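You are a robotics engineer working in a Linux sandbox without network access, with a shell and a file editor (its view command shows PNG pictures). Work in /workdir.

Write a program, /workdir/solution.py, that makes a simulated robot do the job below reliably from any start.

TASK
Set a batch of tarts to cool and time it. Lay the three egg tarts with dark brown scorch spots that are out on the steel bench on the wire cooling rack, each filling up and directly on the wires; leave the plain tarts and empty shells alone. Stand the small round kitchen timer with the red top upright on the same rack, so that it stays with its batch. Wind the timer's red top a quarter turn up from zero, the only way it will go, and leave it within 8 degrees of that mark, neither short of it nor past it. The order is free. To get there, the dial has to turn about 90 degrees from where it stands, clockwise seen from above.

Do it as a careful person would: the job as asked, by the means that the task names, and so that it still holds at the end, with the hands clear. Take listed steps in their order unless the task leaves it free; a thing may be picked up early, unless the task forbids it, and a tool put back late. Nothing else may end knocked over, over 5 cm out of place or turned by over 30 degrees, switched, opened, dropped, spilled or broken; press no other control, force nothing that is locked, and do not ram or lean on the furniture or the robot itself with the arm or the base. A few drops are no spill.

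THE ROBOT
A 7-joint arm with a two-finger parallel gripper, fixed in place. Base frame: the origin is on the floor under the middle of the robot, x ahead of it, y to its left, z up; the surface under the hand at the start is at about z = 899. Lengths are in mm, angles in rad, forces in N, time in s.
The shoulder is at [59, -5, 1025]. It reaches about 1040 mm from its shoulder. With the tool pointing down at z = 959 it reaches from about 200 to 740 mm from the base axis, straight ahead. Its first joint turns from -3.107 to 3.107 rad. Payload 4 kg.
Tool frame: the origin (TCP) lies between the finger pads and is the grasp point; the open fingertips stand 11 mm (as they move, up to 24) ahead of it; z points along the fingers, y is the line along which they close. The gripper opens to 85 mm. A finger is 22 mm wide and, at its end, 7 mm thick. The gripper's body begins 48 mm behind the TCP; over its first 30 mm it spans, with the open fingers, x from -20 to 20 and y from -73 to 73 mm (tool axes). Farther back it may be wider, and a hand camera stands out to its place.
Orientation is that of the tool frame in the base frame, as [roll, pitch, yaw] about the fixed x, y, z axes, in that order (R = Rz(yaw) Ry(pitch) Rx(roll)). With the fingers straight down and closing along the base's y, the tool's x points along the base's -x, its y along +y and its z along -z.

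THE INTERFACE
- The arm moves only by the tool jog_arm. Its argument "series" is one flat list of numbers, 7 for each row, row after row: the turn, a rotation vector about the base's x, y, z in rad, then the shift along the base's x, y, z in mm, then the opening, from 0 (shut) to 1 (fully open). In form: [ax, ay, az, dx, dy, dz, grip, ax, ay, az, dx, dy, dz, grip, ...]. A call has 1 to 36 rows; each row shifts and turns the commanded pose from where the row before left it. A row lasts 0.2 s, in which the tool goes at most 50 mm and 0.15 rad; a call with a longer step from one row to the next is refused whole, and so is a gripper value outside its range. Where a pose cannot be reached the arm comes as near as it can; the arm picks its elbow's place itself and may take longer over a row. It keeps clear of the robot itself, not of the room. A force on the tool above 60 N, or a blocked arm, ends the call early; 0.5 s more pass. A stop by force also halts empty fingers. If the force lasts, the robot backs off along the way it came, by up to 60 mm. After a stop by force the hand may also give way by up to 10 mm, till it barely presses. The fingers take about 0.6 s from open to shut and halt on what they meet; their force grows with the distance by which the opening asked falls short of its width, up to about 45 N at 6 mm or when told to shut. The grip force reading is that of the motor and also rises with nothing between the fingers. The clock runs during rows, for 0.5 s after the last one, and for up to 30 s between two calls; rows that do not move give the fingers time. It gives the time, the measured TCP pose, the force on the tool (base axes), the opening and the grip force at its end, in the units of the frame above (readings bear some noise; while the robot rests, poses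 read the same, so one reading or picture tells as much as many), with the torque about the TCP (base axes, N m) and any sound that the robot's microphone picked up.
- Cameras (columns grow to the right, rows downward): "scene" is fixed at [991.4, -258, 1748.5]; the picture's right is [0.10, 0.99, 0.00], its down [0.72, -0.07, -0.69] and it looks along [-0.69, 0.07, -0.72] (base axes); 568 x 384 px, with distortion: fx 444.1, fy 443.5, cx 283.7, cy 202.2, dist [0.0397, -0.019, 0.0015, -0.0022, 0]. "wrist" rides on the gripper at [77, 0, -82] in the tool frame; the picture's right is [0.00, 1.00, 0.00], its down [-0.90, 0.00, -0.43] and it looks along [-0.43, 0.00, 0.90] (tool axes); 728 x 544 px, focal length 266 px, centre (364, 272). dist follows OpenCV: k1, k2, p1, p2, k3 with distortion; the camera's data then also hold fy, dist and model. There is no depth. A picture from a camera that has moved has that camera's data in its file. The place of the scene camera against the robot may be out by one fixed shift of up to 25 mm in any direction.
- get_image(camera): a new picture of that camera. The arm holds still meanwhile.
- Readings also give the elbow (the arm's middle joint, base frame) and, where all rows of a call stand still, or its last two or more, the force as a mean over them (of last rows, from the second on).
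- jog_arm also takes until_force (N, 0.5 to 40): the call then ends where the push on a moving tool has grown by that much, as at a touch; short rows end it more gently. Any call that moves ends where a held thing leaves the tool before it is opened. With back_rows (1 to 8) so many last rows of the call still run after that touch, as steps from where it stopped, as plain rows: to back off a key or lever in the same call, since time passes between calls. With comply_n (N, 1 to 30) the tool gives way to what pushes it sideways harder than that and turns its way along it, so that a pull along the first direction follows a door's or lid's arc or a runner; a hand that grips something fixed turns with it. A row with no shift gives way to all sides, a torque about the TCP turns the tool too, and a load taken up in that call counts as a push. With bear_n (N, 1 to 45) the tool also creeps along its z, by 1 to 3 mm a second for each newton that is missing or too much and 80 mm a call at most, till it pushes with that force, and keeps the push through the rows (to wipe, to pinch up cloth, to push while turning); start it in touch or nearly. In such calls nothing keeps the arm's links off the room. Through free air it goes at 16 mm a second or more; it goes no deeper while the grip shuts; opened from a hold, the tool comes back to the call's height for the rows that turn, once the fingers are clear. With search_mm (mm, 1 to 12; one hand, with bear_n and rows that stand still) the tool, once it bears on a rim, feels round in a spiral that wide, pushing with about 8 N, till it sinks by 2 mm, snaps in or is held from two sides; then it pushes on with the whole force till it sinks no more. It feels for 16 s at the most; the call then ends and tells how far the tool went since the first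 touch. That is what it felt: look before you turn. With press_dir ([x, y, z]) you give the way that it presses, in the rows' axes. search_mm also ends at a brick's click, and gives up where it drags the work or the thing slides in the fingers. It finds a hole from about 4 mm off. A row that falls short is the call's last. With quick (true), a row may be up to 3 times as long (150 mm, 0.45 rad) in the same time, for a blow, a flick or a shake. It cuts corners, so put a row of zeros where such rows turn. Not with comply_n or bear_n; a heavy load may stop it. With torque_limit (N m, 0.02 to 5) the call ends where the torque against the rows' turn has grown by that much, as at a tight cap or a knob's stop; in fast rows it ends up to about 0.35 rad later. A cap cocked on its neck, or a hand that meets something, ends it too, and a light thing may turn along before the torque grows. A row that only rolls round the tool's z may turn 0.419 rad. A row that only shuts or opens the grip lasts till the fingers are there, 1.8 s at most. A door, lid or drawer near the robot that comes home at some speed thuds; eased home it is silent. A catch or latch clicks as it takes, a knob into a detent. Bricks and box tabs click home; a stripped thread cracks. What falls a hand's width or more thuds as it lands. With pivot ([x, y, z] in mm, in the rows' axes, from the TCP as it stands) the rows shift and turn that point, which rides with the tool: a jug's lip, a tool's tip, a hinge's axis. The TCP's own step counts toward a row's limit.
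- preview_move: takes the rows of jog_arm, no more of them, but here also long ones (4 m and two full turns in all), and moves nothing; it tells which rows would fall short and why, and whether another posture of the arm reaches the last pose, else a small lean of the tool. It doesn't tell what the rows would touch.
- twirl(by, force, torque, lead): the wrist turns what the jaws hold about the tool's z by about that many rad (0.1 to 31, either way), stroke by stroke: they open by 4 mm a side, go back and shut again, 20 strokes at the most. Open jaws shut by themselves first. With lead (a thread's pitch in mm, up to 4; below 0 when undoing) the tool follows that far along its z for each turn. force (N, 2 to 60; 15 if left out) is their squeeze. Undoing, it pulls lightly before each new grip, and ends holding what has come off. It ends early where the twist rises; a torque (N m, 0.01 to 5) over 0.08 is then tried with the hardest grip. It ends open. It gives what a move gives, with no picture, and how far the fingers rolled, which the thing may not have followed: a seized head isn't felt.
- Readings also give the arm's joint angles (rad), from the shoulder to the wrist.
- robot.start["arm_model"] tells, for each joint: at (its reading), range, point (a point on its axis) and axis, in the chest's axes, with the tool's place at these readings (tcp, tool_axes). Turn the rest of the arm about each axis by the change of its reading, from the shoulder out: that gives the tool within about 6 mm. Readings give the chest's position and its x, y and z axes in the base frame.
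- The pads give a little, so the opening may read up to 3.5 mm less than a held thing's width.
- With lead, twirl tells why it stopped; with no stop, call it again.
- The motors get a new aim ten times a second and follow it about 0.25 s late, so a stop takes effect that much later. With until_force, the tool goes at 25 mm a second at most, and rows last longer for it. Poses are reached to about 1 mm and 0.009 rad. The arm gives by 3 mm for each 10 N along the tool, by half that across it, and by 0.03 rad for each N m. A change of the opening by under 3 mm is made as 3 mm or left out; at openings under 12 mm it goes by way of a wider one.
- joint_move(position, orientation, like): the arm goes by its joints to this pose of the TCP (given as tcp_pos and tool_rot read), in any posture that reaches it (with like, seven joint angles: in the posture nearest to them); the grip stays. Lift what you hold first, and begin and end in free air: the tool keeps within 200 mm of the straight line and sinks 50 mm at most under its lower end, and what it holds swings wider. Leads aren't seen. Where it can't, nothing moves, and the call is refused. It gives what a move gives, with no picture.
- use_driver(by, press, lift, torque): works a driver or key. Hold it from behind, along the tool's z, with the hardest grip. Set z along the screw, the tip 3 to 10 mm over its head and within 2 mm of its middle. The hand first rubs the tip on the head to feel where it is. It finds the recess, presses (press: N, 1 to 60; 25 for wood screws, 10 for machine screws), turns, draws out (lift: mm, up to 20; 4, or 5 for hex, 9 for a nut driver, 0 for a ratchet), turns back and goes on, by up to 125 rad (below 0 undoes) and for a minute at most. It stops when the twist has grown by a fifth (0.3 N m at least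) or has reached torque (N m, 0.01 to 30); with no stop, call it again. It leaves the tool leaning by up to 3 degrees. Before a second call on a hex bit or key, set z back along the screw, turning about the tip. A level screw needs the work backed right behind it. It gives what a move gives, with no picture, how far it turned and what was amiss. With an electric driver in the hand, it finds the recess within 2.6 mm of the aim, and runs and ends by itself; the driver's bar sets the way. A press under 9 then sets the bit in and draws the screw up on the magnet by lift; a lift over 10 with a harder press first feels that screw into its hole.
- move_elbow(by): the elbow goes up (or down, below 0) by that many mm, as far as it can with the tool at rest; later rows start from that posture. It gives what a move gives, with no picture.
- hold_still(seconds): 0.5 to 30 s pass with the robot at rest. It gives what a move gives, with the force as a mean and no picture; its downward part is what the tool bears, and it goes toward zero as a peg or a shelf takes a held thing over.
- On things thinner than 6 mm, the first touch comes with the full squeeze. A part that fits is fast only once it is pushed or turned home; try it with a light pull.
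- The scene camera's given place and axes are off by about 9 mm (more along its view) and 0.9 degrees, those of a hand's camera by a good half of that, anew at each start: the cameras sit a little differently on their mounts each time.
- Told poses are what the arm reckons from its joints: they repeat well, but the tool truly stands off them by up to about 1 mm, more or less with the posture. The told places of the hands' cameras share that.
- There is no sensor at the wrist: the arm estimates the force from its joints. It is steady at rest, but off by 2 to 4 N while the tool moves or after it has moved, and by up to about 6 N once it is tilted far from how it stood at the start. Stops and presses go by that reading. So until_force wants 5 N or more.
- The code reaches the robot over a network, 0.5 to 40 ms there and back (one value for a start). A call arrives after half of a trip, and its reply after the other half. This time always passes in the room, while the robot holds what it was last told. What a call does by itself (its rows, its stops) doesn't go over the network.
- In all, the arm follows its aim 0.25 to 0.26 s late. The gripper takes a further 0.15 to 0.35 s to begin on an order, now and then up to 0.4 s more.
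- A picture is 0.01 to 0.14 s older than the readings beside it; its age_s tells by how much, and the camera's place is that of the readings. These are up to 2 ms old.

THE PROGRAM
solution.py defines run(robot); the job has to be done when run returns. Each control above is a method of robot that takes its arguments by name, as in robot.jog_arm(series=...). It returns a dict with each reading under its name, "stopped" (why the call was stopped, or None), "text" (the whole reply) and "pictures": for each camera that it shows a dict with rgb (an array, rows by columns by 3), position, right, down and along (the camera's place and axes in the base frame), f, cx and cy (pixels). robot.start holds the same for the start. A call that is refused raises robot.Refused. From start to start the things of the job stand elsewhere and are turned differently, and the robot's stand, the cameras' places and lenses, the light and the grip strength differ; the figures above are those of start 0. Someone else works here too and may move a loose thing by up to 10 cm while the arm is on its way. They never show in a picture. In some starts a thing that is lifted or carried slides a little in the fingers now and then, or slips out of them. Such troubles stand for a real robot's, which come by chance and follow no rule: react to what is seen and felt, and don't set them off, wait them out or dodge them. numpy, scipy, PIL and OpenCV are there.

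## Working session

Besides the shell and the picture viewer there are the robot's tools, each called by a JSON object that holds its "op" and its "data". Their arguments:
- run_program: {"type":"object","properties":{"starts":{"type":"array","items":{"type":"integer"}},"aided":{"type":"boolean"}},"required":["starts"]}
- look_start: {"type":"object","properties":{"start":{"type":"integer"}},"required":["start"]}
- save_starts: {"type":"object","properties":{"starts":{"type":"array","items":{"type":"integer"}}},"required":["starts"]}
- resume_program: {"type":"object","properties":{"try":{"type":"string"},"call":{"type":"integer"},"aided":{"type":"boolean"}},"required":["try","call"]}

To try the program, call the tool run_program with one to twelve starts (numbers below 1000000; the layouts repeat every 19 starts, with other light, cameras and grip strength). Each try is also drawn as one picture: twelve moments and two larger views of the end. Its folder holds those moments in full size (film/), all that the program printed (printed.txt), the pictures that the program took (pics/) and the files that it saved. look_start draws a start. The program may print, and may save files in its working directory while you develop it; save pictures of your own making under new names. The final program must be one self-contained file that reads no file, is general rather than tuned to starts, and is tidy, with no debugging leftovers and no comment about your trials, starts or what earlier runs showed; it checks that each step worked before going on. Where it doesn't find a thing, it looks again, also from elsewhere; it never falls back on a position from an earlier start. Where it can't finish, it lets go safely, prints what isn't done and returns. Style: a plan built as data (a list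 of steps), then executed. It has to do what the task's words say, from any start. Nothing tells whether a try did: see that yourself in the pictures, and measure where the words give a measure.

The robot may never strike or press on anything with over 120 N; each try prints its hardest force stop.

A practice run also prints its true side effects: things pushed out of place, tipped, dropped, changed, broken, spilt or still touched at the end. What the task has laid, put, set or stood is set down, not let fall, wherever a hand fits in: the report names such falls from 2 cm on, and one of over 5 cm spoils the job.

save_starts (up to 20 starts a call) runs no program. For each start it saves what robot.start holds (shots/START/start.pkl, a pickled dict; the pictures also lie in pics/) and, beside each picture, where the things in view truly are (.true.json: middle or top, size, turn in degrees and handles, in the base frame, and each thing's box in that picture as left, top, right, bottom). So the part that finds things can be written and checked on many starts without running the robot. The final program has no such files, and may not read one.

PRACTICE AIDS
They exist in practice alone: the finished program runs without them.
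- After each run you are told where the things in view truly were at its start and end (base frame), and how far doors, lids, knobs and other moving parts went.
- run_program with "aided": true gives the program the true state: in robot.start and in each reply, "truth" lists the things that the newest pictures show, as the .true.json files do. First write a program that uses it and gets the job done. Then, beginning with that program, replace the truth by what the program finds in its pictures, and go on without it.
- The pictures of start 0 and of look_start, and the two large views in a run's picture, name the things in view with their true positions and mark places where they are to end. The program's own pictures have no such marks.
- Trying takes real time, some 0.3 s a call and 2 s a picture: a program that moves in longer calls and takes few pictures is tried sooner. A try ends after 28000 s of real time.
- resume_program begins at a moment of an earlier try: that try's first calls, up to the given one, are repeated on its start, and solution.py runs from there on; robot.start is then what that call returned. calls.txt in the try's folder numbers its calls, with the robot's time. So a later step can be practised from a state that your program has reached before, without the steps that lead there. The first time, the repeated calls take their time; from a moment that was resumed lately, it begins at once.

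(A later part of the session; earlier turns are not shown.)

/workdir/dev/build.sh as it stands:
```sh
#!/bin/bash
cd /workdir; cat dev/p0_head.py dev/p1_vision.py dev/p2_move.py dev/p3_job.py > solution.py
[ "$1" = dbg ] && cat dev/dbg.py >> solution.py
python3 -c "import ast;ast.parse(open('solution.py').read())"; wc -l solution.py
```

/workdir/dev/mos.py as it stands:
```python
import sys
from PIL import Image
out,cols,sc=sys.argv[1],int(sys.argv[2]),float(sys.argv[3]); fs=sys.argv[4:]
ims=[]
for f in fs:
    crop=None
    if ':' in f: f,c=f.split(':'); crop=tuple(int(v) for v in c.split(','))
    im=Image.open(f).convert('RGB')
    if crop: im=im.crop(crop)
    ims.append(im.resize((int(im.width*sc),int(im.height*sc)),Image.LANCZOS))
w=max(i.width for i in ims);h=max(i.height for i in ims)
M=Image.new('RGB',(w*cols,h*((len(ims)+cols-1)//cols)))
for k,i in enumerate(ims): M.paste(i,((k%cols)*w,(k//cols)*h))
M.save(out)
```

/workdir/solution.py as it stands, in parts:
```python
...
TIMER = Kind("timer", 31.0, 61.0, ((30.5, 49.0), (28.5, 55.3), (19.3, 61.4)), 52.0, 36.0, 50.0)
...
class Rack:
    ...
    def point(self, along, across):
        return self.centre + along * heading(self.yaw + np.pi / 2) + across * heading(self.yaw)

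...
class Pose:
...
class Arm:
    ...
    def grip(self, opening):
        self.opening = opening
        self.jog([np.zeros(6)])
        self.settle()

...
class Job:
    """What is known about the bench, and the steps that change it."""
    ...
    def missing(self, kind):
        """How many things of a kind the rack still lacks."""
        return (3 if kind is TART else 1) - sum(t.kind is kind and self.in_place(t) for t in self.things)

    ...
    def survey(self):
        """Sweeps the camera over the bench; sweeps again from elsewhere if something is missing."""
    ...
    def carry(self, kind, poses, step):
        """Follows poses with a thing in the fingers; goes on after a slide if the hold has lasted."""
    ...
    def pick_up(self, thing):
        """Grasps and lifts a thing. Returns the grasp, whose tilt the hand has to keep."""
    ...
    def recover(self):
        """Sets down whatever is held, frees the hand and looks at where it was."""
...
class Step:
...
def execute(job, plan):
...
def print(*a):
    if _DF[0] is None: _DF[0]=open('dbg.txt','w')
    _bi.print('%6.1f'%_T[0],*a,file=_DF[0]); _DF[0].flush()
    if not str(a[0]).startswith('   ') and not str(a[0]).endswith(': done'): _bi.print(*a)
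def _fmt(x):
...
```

{"op": "run_program", "data": {"starts": [72,1056,1017,1025,1052,1012,1053,1031]}}

```text
start 72: the program ran to its end; ended at 232 s after 145 calls; force stops 0; side effects: none; picture: runs/037_start72/film.png
truly, at the start (base frame, mm): portuguese egg tart middle [39.0, -636.0, 915.0], turned 155.0 degrees; cooling rack top [324.0, -361.0, 918.0], turned -134.0 degrees; portuguese egg tart middle [205.0, -614.0, 915.0], turned -170.0 degrees; portuguese egg tart middle [484.0, -40.0, 915.0], turned 140.0 degrees; kitchen timer middle [699.0, -165.0, 917.0], turned 66.0 degrees; dial middle [699.0, -165.0, 947.0], turned to 0.0 degrees (shut 0.0, open 355.0); cooling rack middle [324.0, -361.0, 909.0], turned -134.0 degrees
truly, at the end (base frame, mm): portuguese egg tart middle [208.0, -428.0, 933.0], turned 123.0 degrees; cooling rack top [324.0, -362.0, 917.0], turned -134.0 degrees; portuguese egg tart middle [289.0, -481.0, 933.0], turned 171.0 degrees; portuguese egg tart middle [451.0, -309.0, 933.0], turned 147.0 degrees; kitchen timer middle [369.0, -395.0, 935.0], turned 30.0 degrees; dial middle [369.0, -395.0, 965.0], turned to 90.1 degrees (shut 0.0, open 355.0); mini oven temperature dial middle [840.0, -172.0, 1092.0], turned to 0.0 degrees (shut 0.0, open 270.0); cooling rack middle [324.0, -362.0, 908.0], turned -134.0 degrees; mini oven timer dial middle [840.0, -172.0, 993.0], turned to 0.0 degrees (shut 0.0, open 270.0); fork-crimped curry puff middle [707.0, -369.0, 932.0], turned -134.0 degrees
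truly, parts that move: dial turns from 0 (shut) to 355 (open) degrees: 0 at the start, 0 to 92.1 on the way, 90.1 at the end; mini oven temperature dial turns from 0 (shut) to 270 (open) degrees: 0 at the start, 0 to 0 on the way, 0 at the end; mini oven timer dial turns from 0 (shut) to 270 (open) degrees: 0 at the start, 0 to 0 on the way, 0 at the end; kitchen scale tare button slides from 0 (shut) to 2 (open) mm: -0 at the start, -0 to -0 on the way, -0 at the end; stationery drawer slides from 0 (shut) to 350 (open) mm: 0 at the start, 0 to 0 on the way, 0 at the end; mini oven door turns from 0 (shut) to 88 (open) degrees: -0 at the start, -0 to -0 on the way, -0 at the end
Done; the dial reads 92 degrees.
J |q3| 1.13 |q5| 0.95 q6 0.12..1.91 |q7| 2.27 q4 2.18

start 1056: the program ran to its end; ended at 207 s after 125 calls; force stops 0; side effects: none; picture: runs/037_start1056/film.png
truly, at the start (base frame, mm): portuguese egg tart middle [102.0, -593.0, 906.0], turned 122.0 degrees; cooling rack top [343.0, -355.0, 909.0], turned 50.0 degrees; portuguese egg tart middle [39.0, -681.0, 906.0], turned -165.0 degrees; portuguese egg tart middle [642.0, -148.0, 906.0], turned 21.0 degrees; kitchen timer middle [762.0, -47.0, 908.0], turned 136.0 degrees; dial middle [762.0, -47.0, 938.0], turned to 0.0 degrees (shut 0.0, open 355.0); cooling rack middle [343.0, -355.0, 900.0], turned 50.0 degrees; pastry tool drawer middle [582.0, -165.0, 748.0], slid to 0.0 (shut 0.0, open 350.0); mini oven timer dial middle [825.0, -208.0, 984.0], turned to 0.0 degrees (shut 0.0, open 270.0)
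truly, at the end (base frame, mm): portuguese egg tart middle [307.0, -479.0, 924.0], turned 105.0 degrees; cooling rack top [343.0, -355.0, 909.0], turned 50.0 degrees; portuguese egg tart middle [265.0, -372.0, 924.0], turned 176.0 degrees; portuguese egg tart middle [457.0, -296.0, 924.0], turned 29.0 degrees; kitchen timer middle [381.0, -387.0, 926.0], turned 129.0 degrees; dial middle [381.0, -387.0, 956.0], turned to 91.5 degrees (shut 0.0, open 355.0); cooling rack middle [343.0, -355.0, 900.0], turned 50.0 degrees; pastry brush middle [498.0, -526.0, 898.0], turned -136.0 degrees; egg wash bowl middle [609.0, -579.0, 914.0], turned -136.0 degrees; kitchen scale tare button middle [405.0, -699.0, 910.0], slid to -0.0 (shut 0.0, open 2.0)
truly, parts that move: dial turns from 0 (shut) to 355 (open) degrees: 0 at the start, 0 to 92.9 on the way, 91.5 at the end; pastry tool drawer slides from 0 (shut) to 350 (open) mm: 0 at the start, 0 to 0 on the way, 0 at the end; mini oven timer dial turns from 0 (shut) to 270 (open) degrees: 0 at the start, 0 to 0 on the way, 0 at the end; mini oven temperature dial turns from 0 (shut) to 270 (open) degrees: 0 at the start, 0 to 0 on the way, 0 at the end; stationery drawer slides from 0 (shut) to 350 (open) mm: 0 at the start, 0 to 0 on the way, 0 at the end; kitchen scale tare button slides from 0 (shut) to 2 (open) mm: -0 at the start, -0 to -0 on the way, -0 at the end; mini oven door turns from 0 (shut) to 88 (open) degrees: -0 at the start, -0 to -0 on the way, -0 at the end
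Done; the dial reads 92 degrees.
J |q3| 1.00 |q5| 0.63 q6 0.45..1.92 |q7| 2.27 q4 2.02

start 1017: the program ran to its end; ended at 198 s after 120 calls; force stops 0; side effects: none; picture: runs/037_start1017/film.png
truly, at the start (base frame, mm): portuguese egg tart middle [284.0, -314.0, 921.0], turned -160.0 degrees; cooling rack top [376.0, -49.0, 924.0], turned -99.0 degrees; portuguese egg tart middle [360.0, -497.0, 921.0], turned -36.0 degrees; portuguese egg tart middle [573.0, 207.0, 921.0], turned -143.0 degrees; kitchen timer middle [522.0, 356.0, 923.0], turned 163.0 degrees; dial middle [522.0, 356.0, 953.0], turned to 0.0 degrees (shut 0.0, open 355.0); cooling rack middle [376.0, -49.0, 915.0], turned -99.0 degrees; tongs middle [583.0, -357.0, 921.0], turned -97.0 degrees; pastry brush middle [648.0, -24.0, 913.0], turned -97.0 degrees; kitchen scale tare button middle [684.0, -218.0, 925.0], slid to -0.0 (shut 0.0, open 2.0); stationery drawer middle [451.0, -262.0, 763.0], slid to 0.0 (shut 0.0, open 350.0); kitchen scale middle [776.0, -173.0, 915.0], turned -97.0 degrees; egg wash bowl middle [768.0, 4.0, 929.0], turned -97.0 degrees
truly, at the end (base frame, mm): portuguese egg tart middle [409.0, -177.0, 939.0], turned -179.0 degrees; cooling rack top [377.0, -49.0, 924.0], turned -99.0 degrees; portuguese egg tart middle [319.0, -105.0, 939.0], turned -52.0 degrees; portuguese egg tart middle [449.0, 56.0, 939.0], turned -173.0 degrees; kitchen timer middle [427.0, -59.0, 941.0], turned -170.0 degrees; dial middle [427.0, -59.0, 971.0], turned to 93.1 degrees (shut 0.0, open 355.0); cooling rack middle [377.0, -49.0, 915.0], turned -99.0 degrees; pastry brush middle [648.0, -24.0, 913.0], turned -97.0 degrees
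truly, parts that move: dial turns from 0 (shut) to 355 (open) degrees: 0 at the start, 0 to 94.6 on the way, 93.1 at the end; kitchen scale tare button slides from 0 (shut) to 2 (open) mm: -0 at the start, -0 to -0 on the way, -0 at the end; stationery drawer slides from 0 (shut) to 350 (open) mm: 0 at the start, 0 to 0 on the way, 0 at the end; mini oven temperature dial turns from 0 (shut) to 270 (open) degrees: 0 at the start, 0 to 0 on the way, 0 at the end; mini oven timer dial turns from 0 (shut) to 270 (open) degrees: 0 at the start, 0 to 0 on the way, 0 at the end; pastry tool drawer slides from 0 (shut) to 350 (open) mm: 0 at the start, 0 to 0 on the way, 0 at the end; mini oven door turns from 0 (shut) to 88 (open) degrees: -0 at the start, -0 to -0 on the way, -0 at the end
Done; the dial reads 93 degrees.
J |q3| 1.28 |q5| 1.53 q6 0.51..1.92 |q7| 2.35 q4 2.30

start 1025: the program ran to its end; ended at 205 s after 129 calls; force stops 0; side effects: none; picture: runs/037_start1025/film.png
truly, at the start (base frame, mm): portuguese egg tart middle [33.0, -655.0, 910.0], turned -131.0 degrees; cooling rack top [341.0, -352.0, 913.0], turned 46.0 degrees; portuguese egg tart middle [198.0, -673.0, 910.0], turned 118.0 degrees; portuguese egg tart middle [645.0, -53.0, 910.0], turned 46.0 degrees; kitchen timer middle [703.0, -289.0, 912.0], turned -172.0 degrees; dial middle [703.0, -289.0, 942.0], turned to 0.0 degrees (shut 0.0, open 355.0); cooling rack middle [341.0, -352.0, 904.0], turned 46.0 degrees
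truly, at the end (base frame, mm): portuguese egg tart middle [262.0, -365.0, 928.0], turned -141.0 degrees; cooling rack top [341.0, -352.0, 913.0], turned 46.0 degrees; portuguese egg tart middle [297.0, -474.0, 928.0], turned 105.0 degrees; portuguese egg tart middle [462.0, -304.0, 928.0], turned 58.0 degrees; kitchen timer middle [379.0, -389.0, 930.0], turned 167.0 degrees; dial middle [379.0, -389.0, 960.0], turned to 89.2 degrees (shut 0.0, open 355.0); cooling rack middle [341.0, -352.0, 904.0], turned 46.0 degrees; pastry brush middle [521.0, -560.0, 902.0], turned -139.0 degrees
truly, parts that move: dial turns from 0 (shut) to 355 (open) degrees: 0 at the start, 0 to 91 on the way, 89.2 at the end; stationery drawer slides from 0 (shut) to 350 (open) mm: 0 at the start, 0 to 0 on the way, 0 at the end; kitchen scale tare button slides from 0 (shut) to 2 (open) mm: -0 at the start, -0 to -0 on the way, -0 at the end; four-tart box lid turns from 0 (shut) to 115 (open) degrees: 98 at the start, 98 to 98 on the way, 98 at the end; mini oven temperature dial turns from 0 (shut) to 270 (open) degrees: 0 at the start, 0 to 0 on the way, 0 at the end; mini oven timer dial turns from 0 (shut) to 270 (open) degrees: 0 at the start, 0 to 0 on the way, 0 at the end; mini oven door turns from 0 (shut) to 88 (open) degrees: -0 at the start, -0 to -0 on the way, -0 at the end
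Done; the dial reads 90 degrees.
J |q3| 1.29 |q5| 1.42 q6 -0.28..1.92 |q7| 2.26 q4 2.29

start 1052: the program ran to its end; ended at 207 s after 128 calls; force stops 0; side effects: none; picture: runs/037_start1052/film.png
truly, at the start (base frame, mm): portuguese egg tart middle [224.0, -648.0, 911.0], turned -70.0 degrees; cooling rack top [372.0, -365.0, 914.0], turned -129.0 degrees; portuguese egg tart middle [60.0, -703.0, 911.0], turned -73.0 degrees; portuguese egg tart middle [524.0, -86.0, 911.0], turned 58.0 degrees; kitchen timer middle [854.0, -114.0, 913.0], turned -172.0 degrees; dial middle [854.0, -114.0, 943.0], turned to 0.0 degrees (shut 0.0, open 355.0); cooling rack middle [372.0, -365.0, 905.0], turned -129.0 degrees; pastry brush middle [545.0, -477.0, 903.0], turned -129.0 degrees
truly, at the end (base frame, mm): portuguese egg tart middle [338.0, -490.0, 929.0], turned -93.0 degrees; cooling rack top [372.0, -365.0, 914.0], turned -129.0 degrees; portuguese egg tart middle [295.0, -383.0, 929.0], turned -77.0 degrees; portuguese egg tart middle [487.0, -306.0, 929.0], turned 105.0 degrees; kitchen timer middle [410.0, -396.0, 931.0], turned 133.0 degrees; dial middle [410.0, -396.0, 961.0], turned to 93.0 degrees (shut 0.0, open 355.0); cooling rack middle [372.0, -365.0, 905.0], turned -129.0 degrees; pastry brush middle [545.0, -477.0, 903.0], turned -129.0 degrees; egg wash bowl middle [661.0, -517.0, 919.0], turned -129.0 degrees
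truly, parts that move: dial turns from 0 (shut) to 355 (open) degrees: 0 at the start, 0 to 94.4 on the way, 93 at the end; mini oven temperature dial turns from 0 (shut) to 270 (open) degrees: 0 at the start, 0 to 0 on the way, 0 at the end; mini oven timer dial turns from 0 (shut) to 270 (open) degrees: 0 at the start, 0 to 0 on the way, 0 at the end; four-tart box lid turns from 0 (shut) to 115 (open) degrees: 110.2 at the start, 110.2 to 110.2 on the way, 110.2 at the end; mini oven door turns from 0 (shut) to 88 (open) degrees: -0 at the start, -0 to -0 on the way, -0 at the end; kitchen scale tare button slides from 0 (shut) to 2 (open) mm: -0 at the start, -0 to -0 on the way, -0 at the end
Done; the dial reads 94 degrees.
J |q3| 0.91 |q5| 0.54 q6 0.43..1.91 |q7| 2.23 q4 1.95

start 1012: the program ran to its end; ended at 178 s after 119 calls; force stops 0; side effects: none; picture: runs/037_start1012/film.png
truly, at the start (base frame, mm): portuguese egg tart middle [420.0, -319.0, 911.0], turned -13.0 degrees; cooling rack top [427.0, 28.0, 914.0], turned -108.0 degrees; portuguese egg tart middle [305.0, -410.0, 911.0], turned -73.0 degrees; portuguese egg tart middle [522.0, 412.0, 911.0], turned -146.0 degrees; kitchen timer middle [413.0, 412.0, 913.0], turned 99.0 degrees; dial middle [413.0, 412.0, 944.0], turned to 0.0 degrees (shut 0.0, open 355.0); cooling rack middle [427.0, 28.0, 905.0], turned -108.0 degrees
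truly, at the end (base frame, mm): portuguese egg tart middle [443.0, -103.0, 929.0], turned -22.0 degrees; cooling rack top [427.0, 28.0, 914.0], turned -108.0 degrees; portuguese egg tart middle [347.0, -89.0, 929.0], turned -84.0 degrees; portuguese egg tart middle [517.0, 122.0, 929.0], turned -110.0 degrees; kitchen timer middle [477.0, 11.0, 931.0], turned 107.0 degrees; dial middle [477.0, 11.0, 962.0], turned to 92.5 degrees (shut 0.0, open 355.0); cooling rack middle [427.0, 28.0, 905.0], turned -108.0 degrees; pastry brush middle [700.0, -27.0, 903.0], turned -97.0 degrees
truly, parts that move: dial turns from 0 (shut) to 355 (open) degrees: 0 at the start, 0 to 93.7 on the way, 92.5 at the end; mini oven temperature dial turns from 0 (shut) to 270 (open) degrees: 0 at the start, 0 to 0 on the way, 0 at the end; mini oven timer dial turns from 0 (shut) to 270 (open) degrees: 0 at the start, 0 to 0 on the way, 0 at the end; kitchen scale tare button slides from 0 (shut) to 2 (open) mm: -0 at the start, -0 to -0 on the way, -0 at the end; stationery drawer slides from 0 (shut) to 350 (open) mm: 0 at the start, 0 to 0 on the way, 0 at the end; mini oven door turns from 0 (shut) to 88 (open) degrees: -0 at the start, -0 to -0 on the way, -0 at the end
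Done; the dial reads 92 degrees.
J |q3| 0.81 |q5| 0.47 q6 0.70..1.92 |q7| 2.24 q4 2.11

start 1053: the program ran to its end; ended at 198 s after 121 calls; force stops 0; side effects: none; picture: runs/037_start1053/film.png
truly, at the start (base frame, mm): portuguese egg tart middle [152.0, -617.0, 914.0], turned -143.0 degrees; cooling rack top [342.0, -268.0, 917.0], turned -135.0 degrees; portuguese egg tart middle [20.0, -667.0, 914.0], turned -67.0 degrees; portuguese egg tart middle [651.0, -188.0, 914.0], turned 72.0 degrees; kitchen timer middle [544.0, 6.0, 916.0], turned 95.0 degrees; dial middle [544.0, 6.0, 946.0], turned to 0.0 degrees (shut 0.0, open 355.0); cooling rack middle [342.0, -268.0, 908.0], turned -135.0 degrees
truly, at the end (base frame, mm): portuguese egg tart middle [301.0, -390.0, 932.0], turned -142.0 degrees; cooling rack top [342.0, -268.0, 917.0], turned -135.0 degrees; portuguese egg tart middle [220.0, -333.0, 932.0], turned -85.0 degrees; portuguese egg tart middle [467.0, -224.0, 932.0], turned 75.0 degrees; kitchen timer middle [383.0, -305.0, 934.0], turned 93.0 degrees; dial middle [383.0, -305.0, 964.0], turned to 90.1 degrees (shut 0.0, open 355.0); cooling rack middle [342.0, -268.0, 908.0], turned -135.0 degrees; pastry brush middle [475.0, -471.0, 906.0], turned -136.0 degrees; fork-crimped curry puff middle [700.0, -361.0, 931.0], turned -136.0 degrees; egg wash bowl middle [585.0, -525.0, 922.0], turned -136.0 degrees
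truly, parts that move: dial turns from 0 (shut) to 355 (open) degrees: 0 at the start, 0 to 91.3 on the way, 90.1 at the end; mini oven temperature dial turns from 0 (shut) to 270 (open) degrees: 0 at the start, 0 to 0 on the way, 0 at the end; mini oven timer dial turns from 0 (shut) to 270 (open) degrees: 0 at the start, 0 to 0 on the way, 0 at the end; kitchen scale tare button slides from 0 (shut) to 2 (open) mm: -0 at the start, -0 to -0 on the way, -0 at the end; mini oven door turns from 0 (shut) to 88 (open) degrees: -0 at the start, -0 to -0 on the way, -0 at the end
Done; the dial reads 90 degrees.
J |q3| 1.19 |q5| 2.30 q6 0.27..1.92 |q7| 2.70 q4 2.40

start 1031: the program ran to its end; ended at 188 s after 119 calls; force stops 0; side effects: none; picture: runs/037_start1031/film.png
truly, at the start (base frame, mm): portuguese egg tart middle [420.0, -319.0, 911.0], turned -13.0 degrees; cooling rack top [427.0, 28.0, 914.0], turned -108.0 degrees; portuguese egg tart middle [305.0, -410.0, 911.0], turned -73.0 degrees; portuguese egg tart middle [522.0, 412.0, 911.0], turned -146.0 degrees; kitchen timer middle [413.0, 412.0, 913.0], turned 99.0 degrees; dial middle [413.0, 412.0, 944.0], turned to 0.0 degrees (shut 0.0, open 355.0); cooling rack middle [427.0, 28.0, 905.0], turned -108.0 degrees; pastry brush middle [700.0, -27.0, 903.0], turned -97.0 degrees; kitchen scale tare button middle [736.0, -220.0, 915.0], slid to -0.0 (shut 0.0, open 2.0); tongs middle [634.0, -360.0, 911.0], turned -97.0 degrees; egg wash bowl middle [819.0, 1.0, 919.0], turned -97.0 degrees
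truly, at the end (base frame, mm): portuguese egg tart middle [445.0, -100.0, 929.0], turned -21.0 degrees; cooling rack top [428.0, 28.0, 914.0], turned -108.0 degrees; portuguese egg tart middle [364.0, -17.0, 929.0], turned -68.0 degrees; portuguese egg tart middle [515.0, 125.0, 929.0], turned -109.0 degrees; kitchen timer middle [477.0, 14.0, 931.0], turned 109.0 degrees; dial middle [477.0, 14.0, 962.0], turned to 93.4 degrees (shut 0.0, open 355.0); cooling rack middle [428.0, 28.0, 905.0], turned -108.0 degrees; pastry brush middle [700.0, -27.0, 903.0], turned -97.0 degrees
truly, parts that move: dial turns from 0 (shut) to 355 (open) degrees: 0 at the start, 0 to 94.4 on the way, 93.4 at the end; kitchen scale tare button slides from 0 (shut) to 2 (open) mm: -0 at the start, -0 to -0 on the way, -0 at the end; mini oven timer dial turns from 0 (shut) to 270 (open) degrees: 0 at the start, 0 to 0 on the way, 0 at the end; stationery drawer slides from 0 (shut) to 350 (open) mm: 0 at the start, 0 to 0 on the way, 0 at the end
Done; the dial reads 93 degrees.
J |q3| 0.78 |q5| 0.46 q6 0.69..1.91 |q7| 2.25 q4 2.10
```

```bash
cd /workdir && dev/build.sh && cp solution.py dev/good_v3.py && cat > dev/x_drop.py <<'E'

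def _run(robot):
    job=Job(robot); arm=job.arm
    job.survey()
    n=int(abs(job.rack.centre[0]))%2
    for d in DS:
        t=[t for t in job.things if t.kind is TIMER][0]
        sg=1
        grasp=job.pick_up(t)
        p=job.rack.point(sg*(200+d),30); p[2]=job.bench+job.hang+38
        pose=Pose(p,arm.pose.yaw,grasp.tilt)
        job.carry(TIMER,[pose],25.0)
        arm.grip(70.0); job.held=None; job.lost_at=arm.tcp
        job.recover()
        r=robot.get_image(camera='scene')
        tr=r['truth']; tr=tr['things'] if isinstance(tr,dict) and 'things' in tr else tr
        pts=[np.array(x['middle']) for x in tr if x.get('name') in ('kitchen timer','dial') and 'middle' in x] if isinstance(tr,list) else tr
        print('drop',d,pts,_fmt([t for t in job.things if t.kind is TIMER]))
        execute(job,[Step('timer',job.fetch,(TIMER,),2)])
        if job.missing(TIMER)>0: print('FAILED at',d); break
E
dev/build.sh dbg; cat dev/x_drop.py >> solution.py; echo "DS=(26,18,10,4)" >> solution.py; head -c 600 shots/0/pics/000_wrist.true.json
```

```text
1176 solution.py
1233 solution.py
{"time_s": 0.0, "things": [{"name": "portuguese egg tart", "centre": [16.0, -590.0, 914.0], "size": [73.0, 73.0, 31.0], "yaw": -137.0, "tilt": 0, "foot_top_z": [899.0, 929.0]}, {"name": "cooling rack", "top": [338.0, -349.0, 917.0], "size": [380.0, 240.0], "yaw": -131.0}, {"name": "portuguese egg tart", "centre": [194.0, -639.0, 914.0], "size": [73.0, 73.0, 31.0], "yaw": -14.0, "tilt": 0, "foot_top_z": [899.0, 929.0]}, {"name": "portuguese egg tart", "centre": [650.0, 78.0, 914.0], "size": [72.0, 72.0, 31.0], "yaw": -155.0, "tilt": 0, "foot_top_z": [899.0, 929.0], "box": [521, 357, 573, 398]},
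```

{"op": "run_program", "data": {"starts": [5,17], "aided": true}}

```text
start 5: the program ran to its end; ended at 292 s after 235 calls; force stops 0; side effects: none; picture: runs/038_start5/film.png
truly, at the start (base frame, mm): portuguese egg tart middle [420.0, -319.0, 911.0], turned -13.0 degrees; cooling rack top [427.0, 28.0, 914.0], turned -108.0 degrees; portuguese egg tart middle [305.0, -410.0, 911.0], turned -73.0 degrees; portuguese egg tart middle [522.0, 412.0, 911.0], turned -146.0 degrees; kitchen timer middle [413.0, 412.0, 913.0], turned 99.0 degrees; dial middle [413.0, 412.0, 944.0], turned to 0.0 degrees (shut 0.0, open 355.0); cooling rack middle [427.0, 28.0, 905.0], turned -108.0 degrees; pastry brush middle [700.0, -27.0, 903.0], turned -97.0 degrees
truly, at the end (base frame, mm): portuguese egg tart middle [420.0, -319.0, 911.0], turned -13.0 degrees; cooling rack top [424.0, 19.0, 914.0], turned -109.0 degrees; portuguese egg tart middle [305.0, -410.0, 911.0], turned -73.0 degrees; portuguese egg tart middle [522.0, 412.0, 911.0], turned -146.0 degrees; kitchen timer middle [497.0, 12.0, 931.0], turned 16.0 degrees; dial middle [497.0, 12.0, 962.0], turned to 0.2 degrees (shut 0.0, open 355.0); cooling rack middle [424.0, 19.0, 905.0], turned -109.0 degrees; pastry brush middle [700.0, -27.0, 903.0], turned -97.0 degrees
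truly, parts that move: dial turns from 0 (shut) to 355 (open) degrees: 0 at the start, 0 to 1.1 on the way, 0.2 at the end; mini oven timer dial turns from 0 (shut) to 270 (open) degrees: 0 at the start, 0 to 0 on the way, 0 at the end; kitchen scale tare button slides from 0 (shut) to 2 (open) mm: -0 at the start, -0 to -0 on the way, -0 at the end; pastry tool drawer slides from 0 (shut) to 350 (open) mm: 0 at the start, 0 to 0 on the way, 0 at the end
drop 26 [] (timer[529.5 239.5 899.3])
timer: the timer is not between the fingers
drop 18 [] (timer[528.2 237.6 898.3])
timer: the timer is not on the rack as it should be
drop 10 [] (timer[525.7 234.3 896.2])
timer: the timer is not on the rack as it should be
drop 4 [] (timer[527.7 231.  896.7])
J |q3| 0.81 |q5| 0.47 q6 0.40..1.92 |q7| 2.05 q4 2.18

start 17: the program ran to its end; ended at 134 s after 78 calls; force stops 0; side effects: timer tipped; picture: runs/038_start17/film.png
truly, at the start (base frame, mm): portuguese egg tart middle [387.0, -410.0, 911.0], turned 177.0 degrees; cooling rack top [525.0, -78.0, 914.0], turned -96.0 degrees; portuguese egg tart middle [407.0, -568.0, 911.0], turned -36.0 degrees; portuguese egg tart middle [453.0, 258.0, 911.0], turned 86.0 degrees; kitchen timer middle [453.0, 364.0, 913.0], turned 176.0 degrees; dial middle [453.0, 364.0, 943.0], turned to 0.0 degrees (shut 0.0, open 355.0); cooling rack middle [525.0, -78.0, 905.0], turned -96.0 degrees
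truly, at the end (base frame, mm): portuguese egg tart middle [387.0, -410.0, 911.0], turned 177.0 degrees; cooling rack top [525.0, -79.0, 914.0], turned -96.0 degrees; portuguese egg tart middle [407.0, -568.0, 911.0], turned -36.0 degrees; portuguese egg tart middle [453.0, 258.0, 911.0], turned 86.0 degrees; kitchen timer middle [661.0, 187.0, 927.0], turned -3.0 degrees; dial middle [663.0, 218.0, 927.0], turned to 0.7 degrees (shut 0.0, open 355.0)
truly, parts that move: dial turns from 0 (shut) to 355 (open) degrees: 0 at the start, 0 to 0.7 on the way, 0.7 at the end; mini oven timer dial turns from 0 (shut) to 270 (open) degrees: 0 at the start, 0 to 0 on the way, 0 at the end; pastry tool drawer slides from 0 (shut) to 350 (open) mm: 0 at the start, 0 to 0 on the way, 0 at the end; kitchen scale tare button slides from 0 (shut) to 2 (open) mm: -0 at the start, -0 to -0 on the way, -0 at the end; mini oven door turns from 0 (shut) to 88 (open) degrees: -0 at the start, -0 to -0 on the way, -0 at the end; stationery drawer slides from 0 (shut) to 350 (open) mm: 0 at the start, 0 to 0 on the way, 0 at the end
drop 26 [] (timer[572.2 154.1 896.1])
timer: the timer is no longer there
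timer: not everything was found
FAILED at 26
J |q3| 1.66 |q5| 0.66 q6 1.19..1.93 |q7| 1.91 q4 1.37
```

```bash
cd /workdir && cp dev/good_v3.py solution.py; sed -n 5,60p runs/038_start5/dbg.txt | grep -v "find_rack\|rack_has\|choose_way" | cut -c1-170 | head -36; echo; sed -n 5,16p runs/038_start17/dbg.txt | cut -c1-170; A=($(ls runs/038_start17/pics/*wrist.png | sed -n 11,14p)); B=($(ls runs/038_start5/pics/*wrist.png | sed -n 11,30p)); python3 dev/mos.py /tmp/m.png 4 0.42 ${A[@]} ${B[0]} ${B[2]} ${B[3]} ${B[4]} ${B[13]} ${B[15]} ${B[17]} ${B[18]}
```

```text
  35.5    . line_up (timer[415.9 409.5 899. ]) -> (timer[412.  412.5 896.6], P[412.  412.5 932.6] y-7 t0 s0) bench 896.1
  39.0    . fit timer [ 1.1  0.1 -0.1] q0.87
  41.1    . grip (50.00) -> None gap 62.1 sq 25.9 at [411.9 412.5 934.3]
  50.3    . grip (70.00) -> None gap 70.4 sq 0.0 at [527.8 232.4 972.4]
  52.1    . grip (85.00) -> None gap 85.1 sq 0.0 at [527.8 232.4 972.4]
  53.6 drop 26 [] (timer[529.5 239.5 899.3])
  56.6    . line_up (timer[529.5 239.5 899.3]) -> (timer[531.1 238.9 901.4], P[531.1 238.9 937.4] y-7 t15 s0) bench 898.4
  60.1    . fit timer [ 0.7  0.4 -1.7] q0.68
  62.2    . grip (50.00) -> None gap 70.4 sq 25.5 at [531.5 239.4 940.9]
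  62.2 timer: the timer is not between the fingers
  64.9    . grip (85.00) -> None gap 85.1 sq 0.0 at [531.3 239.2 942. ]
  69.8    . line_up (timer[532.7 244.  898.7]) -> (timer[533.1 243.8 901.2], P[533.1 243.8 937.2] y-7 t15 s0) bench 898.9
  73.5    . fit timer [ 1.2 -0.7  0.1] q0.63
  75.6    . grip (50.00) -> None gap 61.6 sq 26.2 at [532.6 243.  936.6]
  86.1    ! t 86.1 stopped in row 6: the force on the tool changed by as much a [478.8  11.2 954.7] [0.4, -0.6, 1.1] gap 61.6 sq 25.8
  87.9    . grip (85.00) -> None gap 85.1 sq 0.0 at [478.8  11.1 954.7]
  91.3    . inspect_rack () -> None (tart[ 303.5 -411.   899. ], tart[520.3 411.7 894.2], tart[ 415.5 -317.5  898.9], timer[476.4  10.5 916.9])
  91.3 timer: done
  94.7    . line_up (timer[476.4  10.5 916.9]) -> (timer[478.6  11.  914.3], P[478.6  11.  950.3] y-7 t0 s0) bench 898.4
  98.3    . fit timer [0.6 0.1 0.3] q0.72
 100.4    . grip (50.00) -> None gap 61.6 sq 26.1 at [478.6  11.3 949.5]
 109.5    . grip (70.00) -> None gap 70.4 sq 0.7 at [525.1 225.3 968.7]
 111.4    . grip (85.00) -> None gap 85.1 sq 0.1 at [525.1 225.3 968.7]
 113.1 drop 18 [] (timer[528.2 237.6 898.3])
 119.2    . line_up (timer[528.2 237.6 898.3]) -> (timer[529.7 237.4 895.7], P[529.7 237.4 933.4] y-82 t0 s0) bench 898.4
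 122.7    . fit timer [ 2.7 -2.   2.4] q0.53
 124.5    . grip (50.00) -> None gap 63.7 sq 25.2 at [529.5 239.5 935.3]
 136.8    ! t 136.8 stopped in row 6: the force on the tool changed by as much a [478.6  11.6 955.7] [0.1, -0.2, 1.8] gap 61.6 sq 25.6
 138.6    . grip (85.00) -> None gap 85.1 sq 0.1 at [478.6  11.6 955.8]
 141.8    . inspect_rack () -> None (tart[ 303.5 -411.   899. ], tart[520.3 411.7 894.2], tart[ 415.7 -317.5  898.4], timer[514.   13.7 916.4])
 141.8 timer: the timer is not on the rack as it should be
 143.8    . grip (85.00) -> None gap 85.1 sq 0.1 at [ 429.    27.5 1190.6]
 146.9    . line_up (timer[514.   13.7 916.4]) -> (timer[516.1  14.2 914.7], P[516.1  14.2 950.7] y-7 t25 s0) bench 898.1
 150.4    . fit timer [ 1.   0.  -0.4] q0.78
 152.3    . grip (50.00) -> None gap 61.1 sq 25.3 at [516.3  14.2 951.1]
 160.1    ! t 160.1 stopped in row 6: the force on the tool changed by as much a [479.   11.5 951.1] [2.1, -0.6, 1.9] gap 61.1 sq 25.7

  44.7    . line_up (timer[453.2 359.9 899. ]) -> (timer[452.  364.  897.2], P[452.  364.  933.2] y-6 t0 s0) bench 897.0
  48.2    . fit timer [ 1.  -0.2 -0.6] q0.70
  50.3    . grip (50.00) -> None gap 62.0 sq 34.2 at [452.4 364.  933.3]
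  60.2    . grip (70.00) -> None gap 71.0 sq 0.8 at [574.4 144.5 970.8]
  62.0    . grip (85.00) -> None gap 84.6 sq 0.1 at [574.4 144.5 970.8]
  63.8 drop 26 [] (timer[572.2 154.1 896.1])
  66.7 timer: the timer is no longer there
  68.4    . grip (85.00) -> None gap 84.6 sq 0.2 at [572.9 154.2 997.4]
  76.1    . find_tipped_tart  -> None 
 100.3    . find_rack  -> R[523.1 -78.6 914.8] -5.5 
 128.2    . find_rack  -> R[523.1 -78.6 914.8] -5.5 
 128.2 timer: not everything was found
```

View /tmp/m.png

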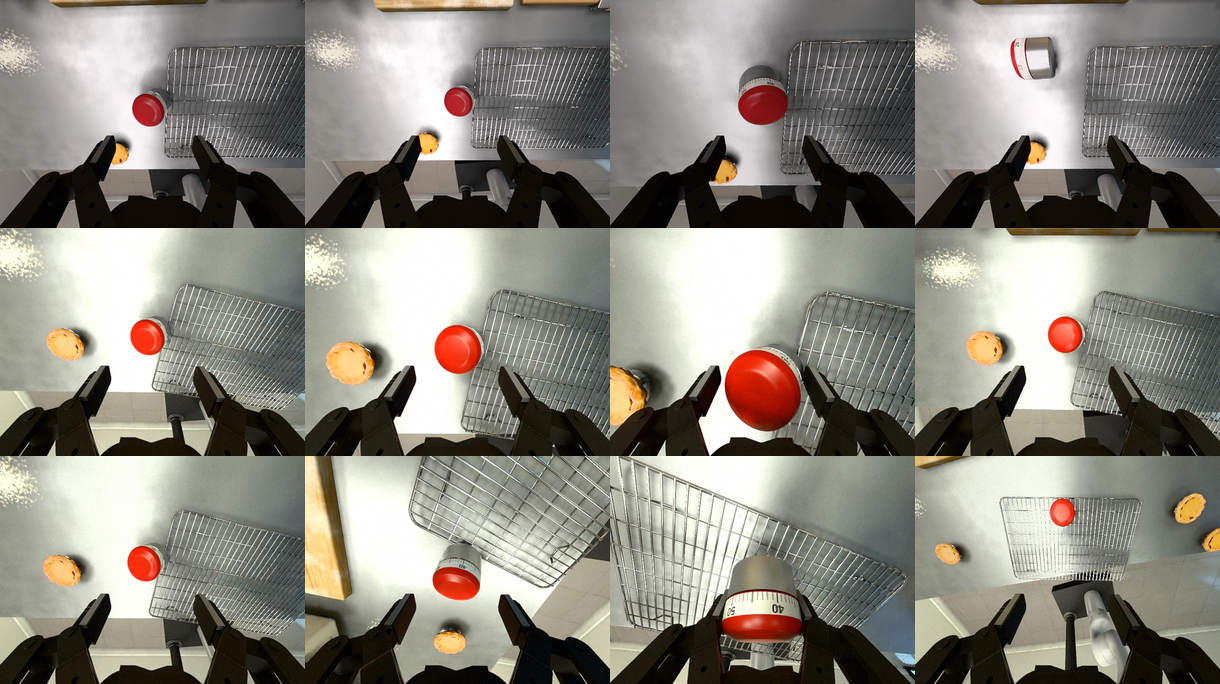

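```bash
cd /workdir && dev/build.sh dbg; python3 -c "
import random; random.seed(5); print([19*random.randrange(300,50000)+k for k in range(19)])"
```

```text
1233 solution.py
[781318, 323761, 929349, 452127, 865435, 926996, 817595, 665691, 41808, 585494, 315809, 813800, 70274, 201014, 146675, 468650, 589776, 312738, 479825]
```

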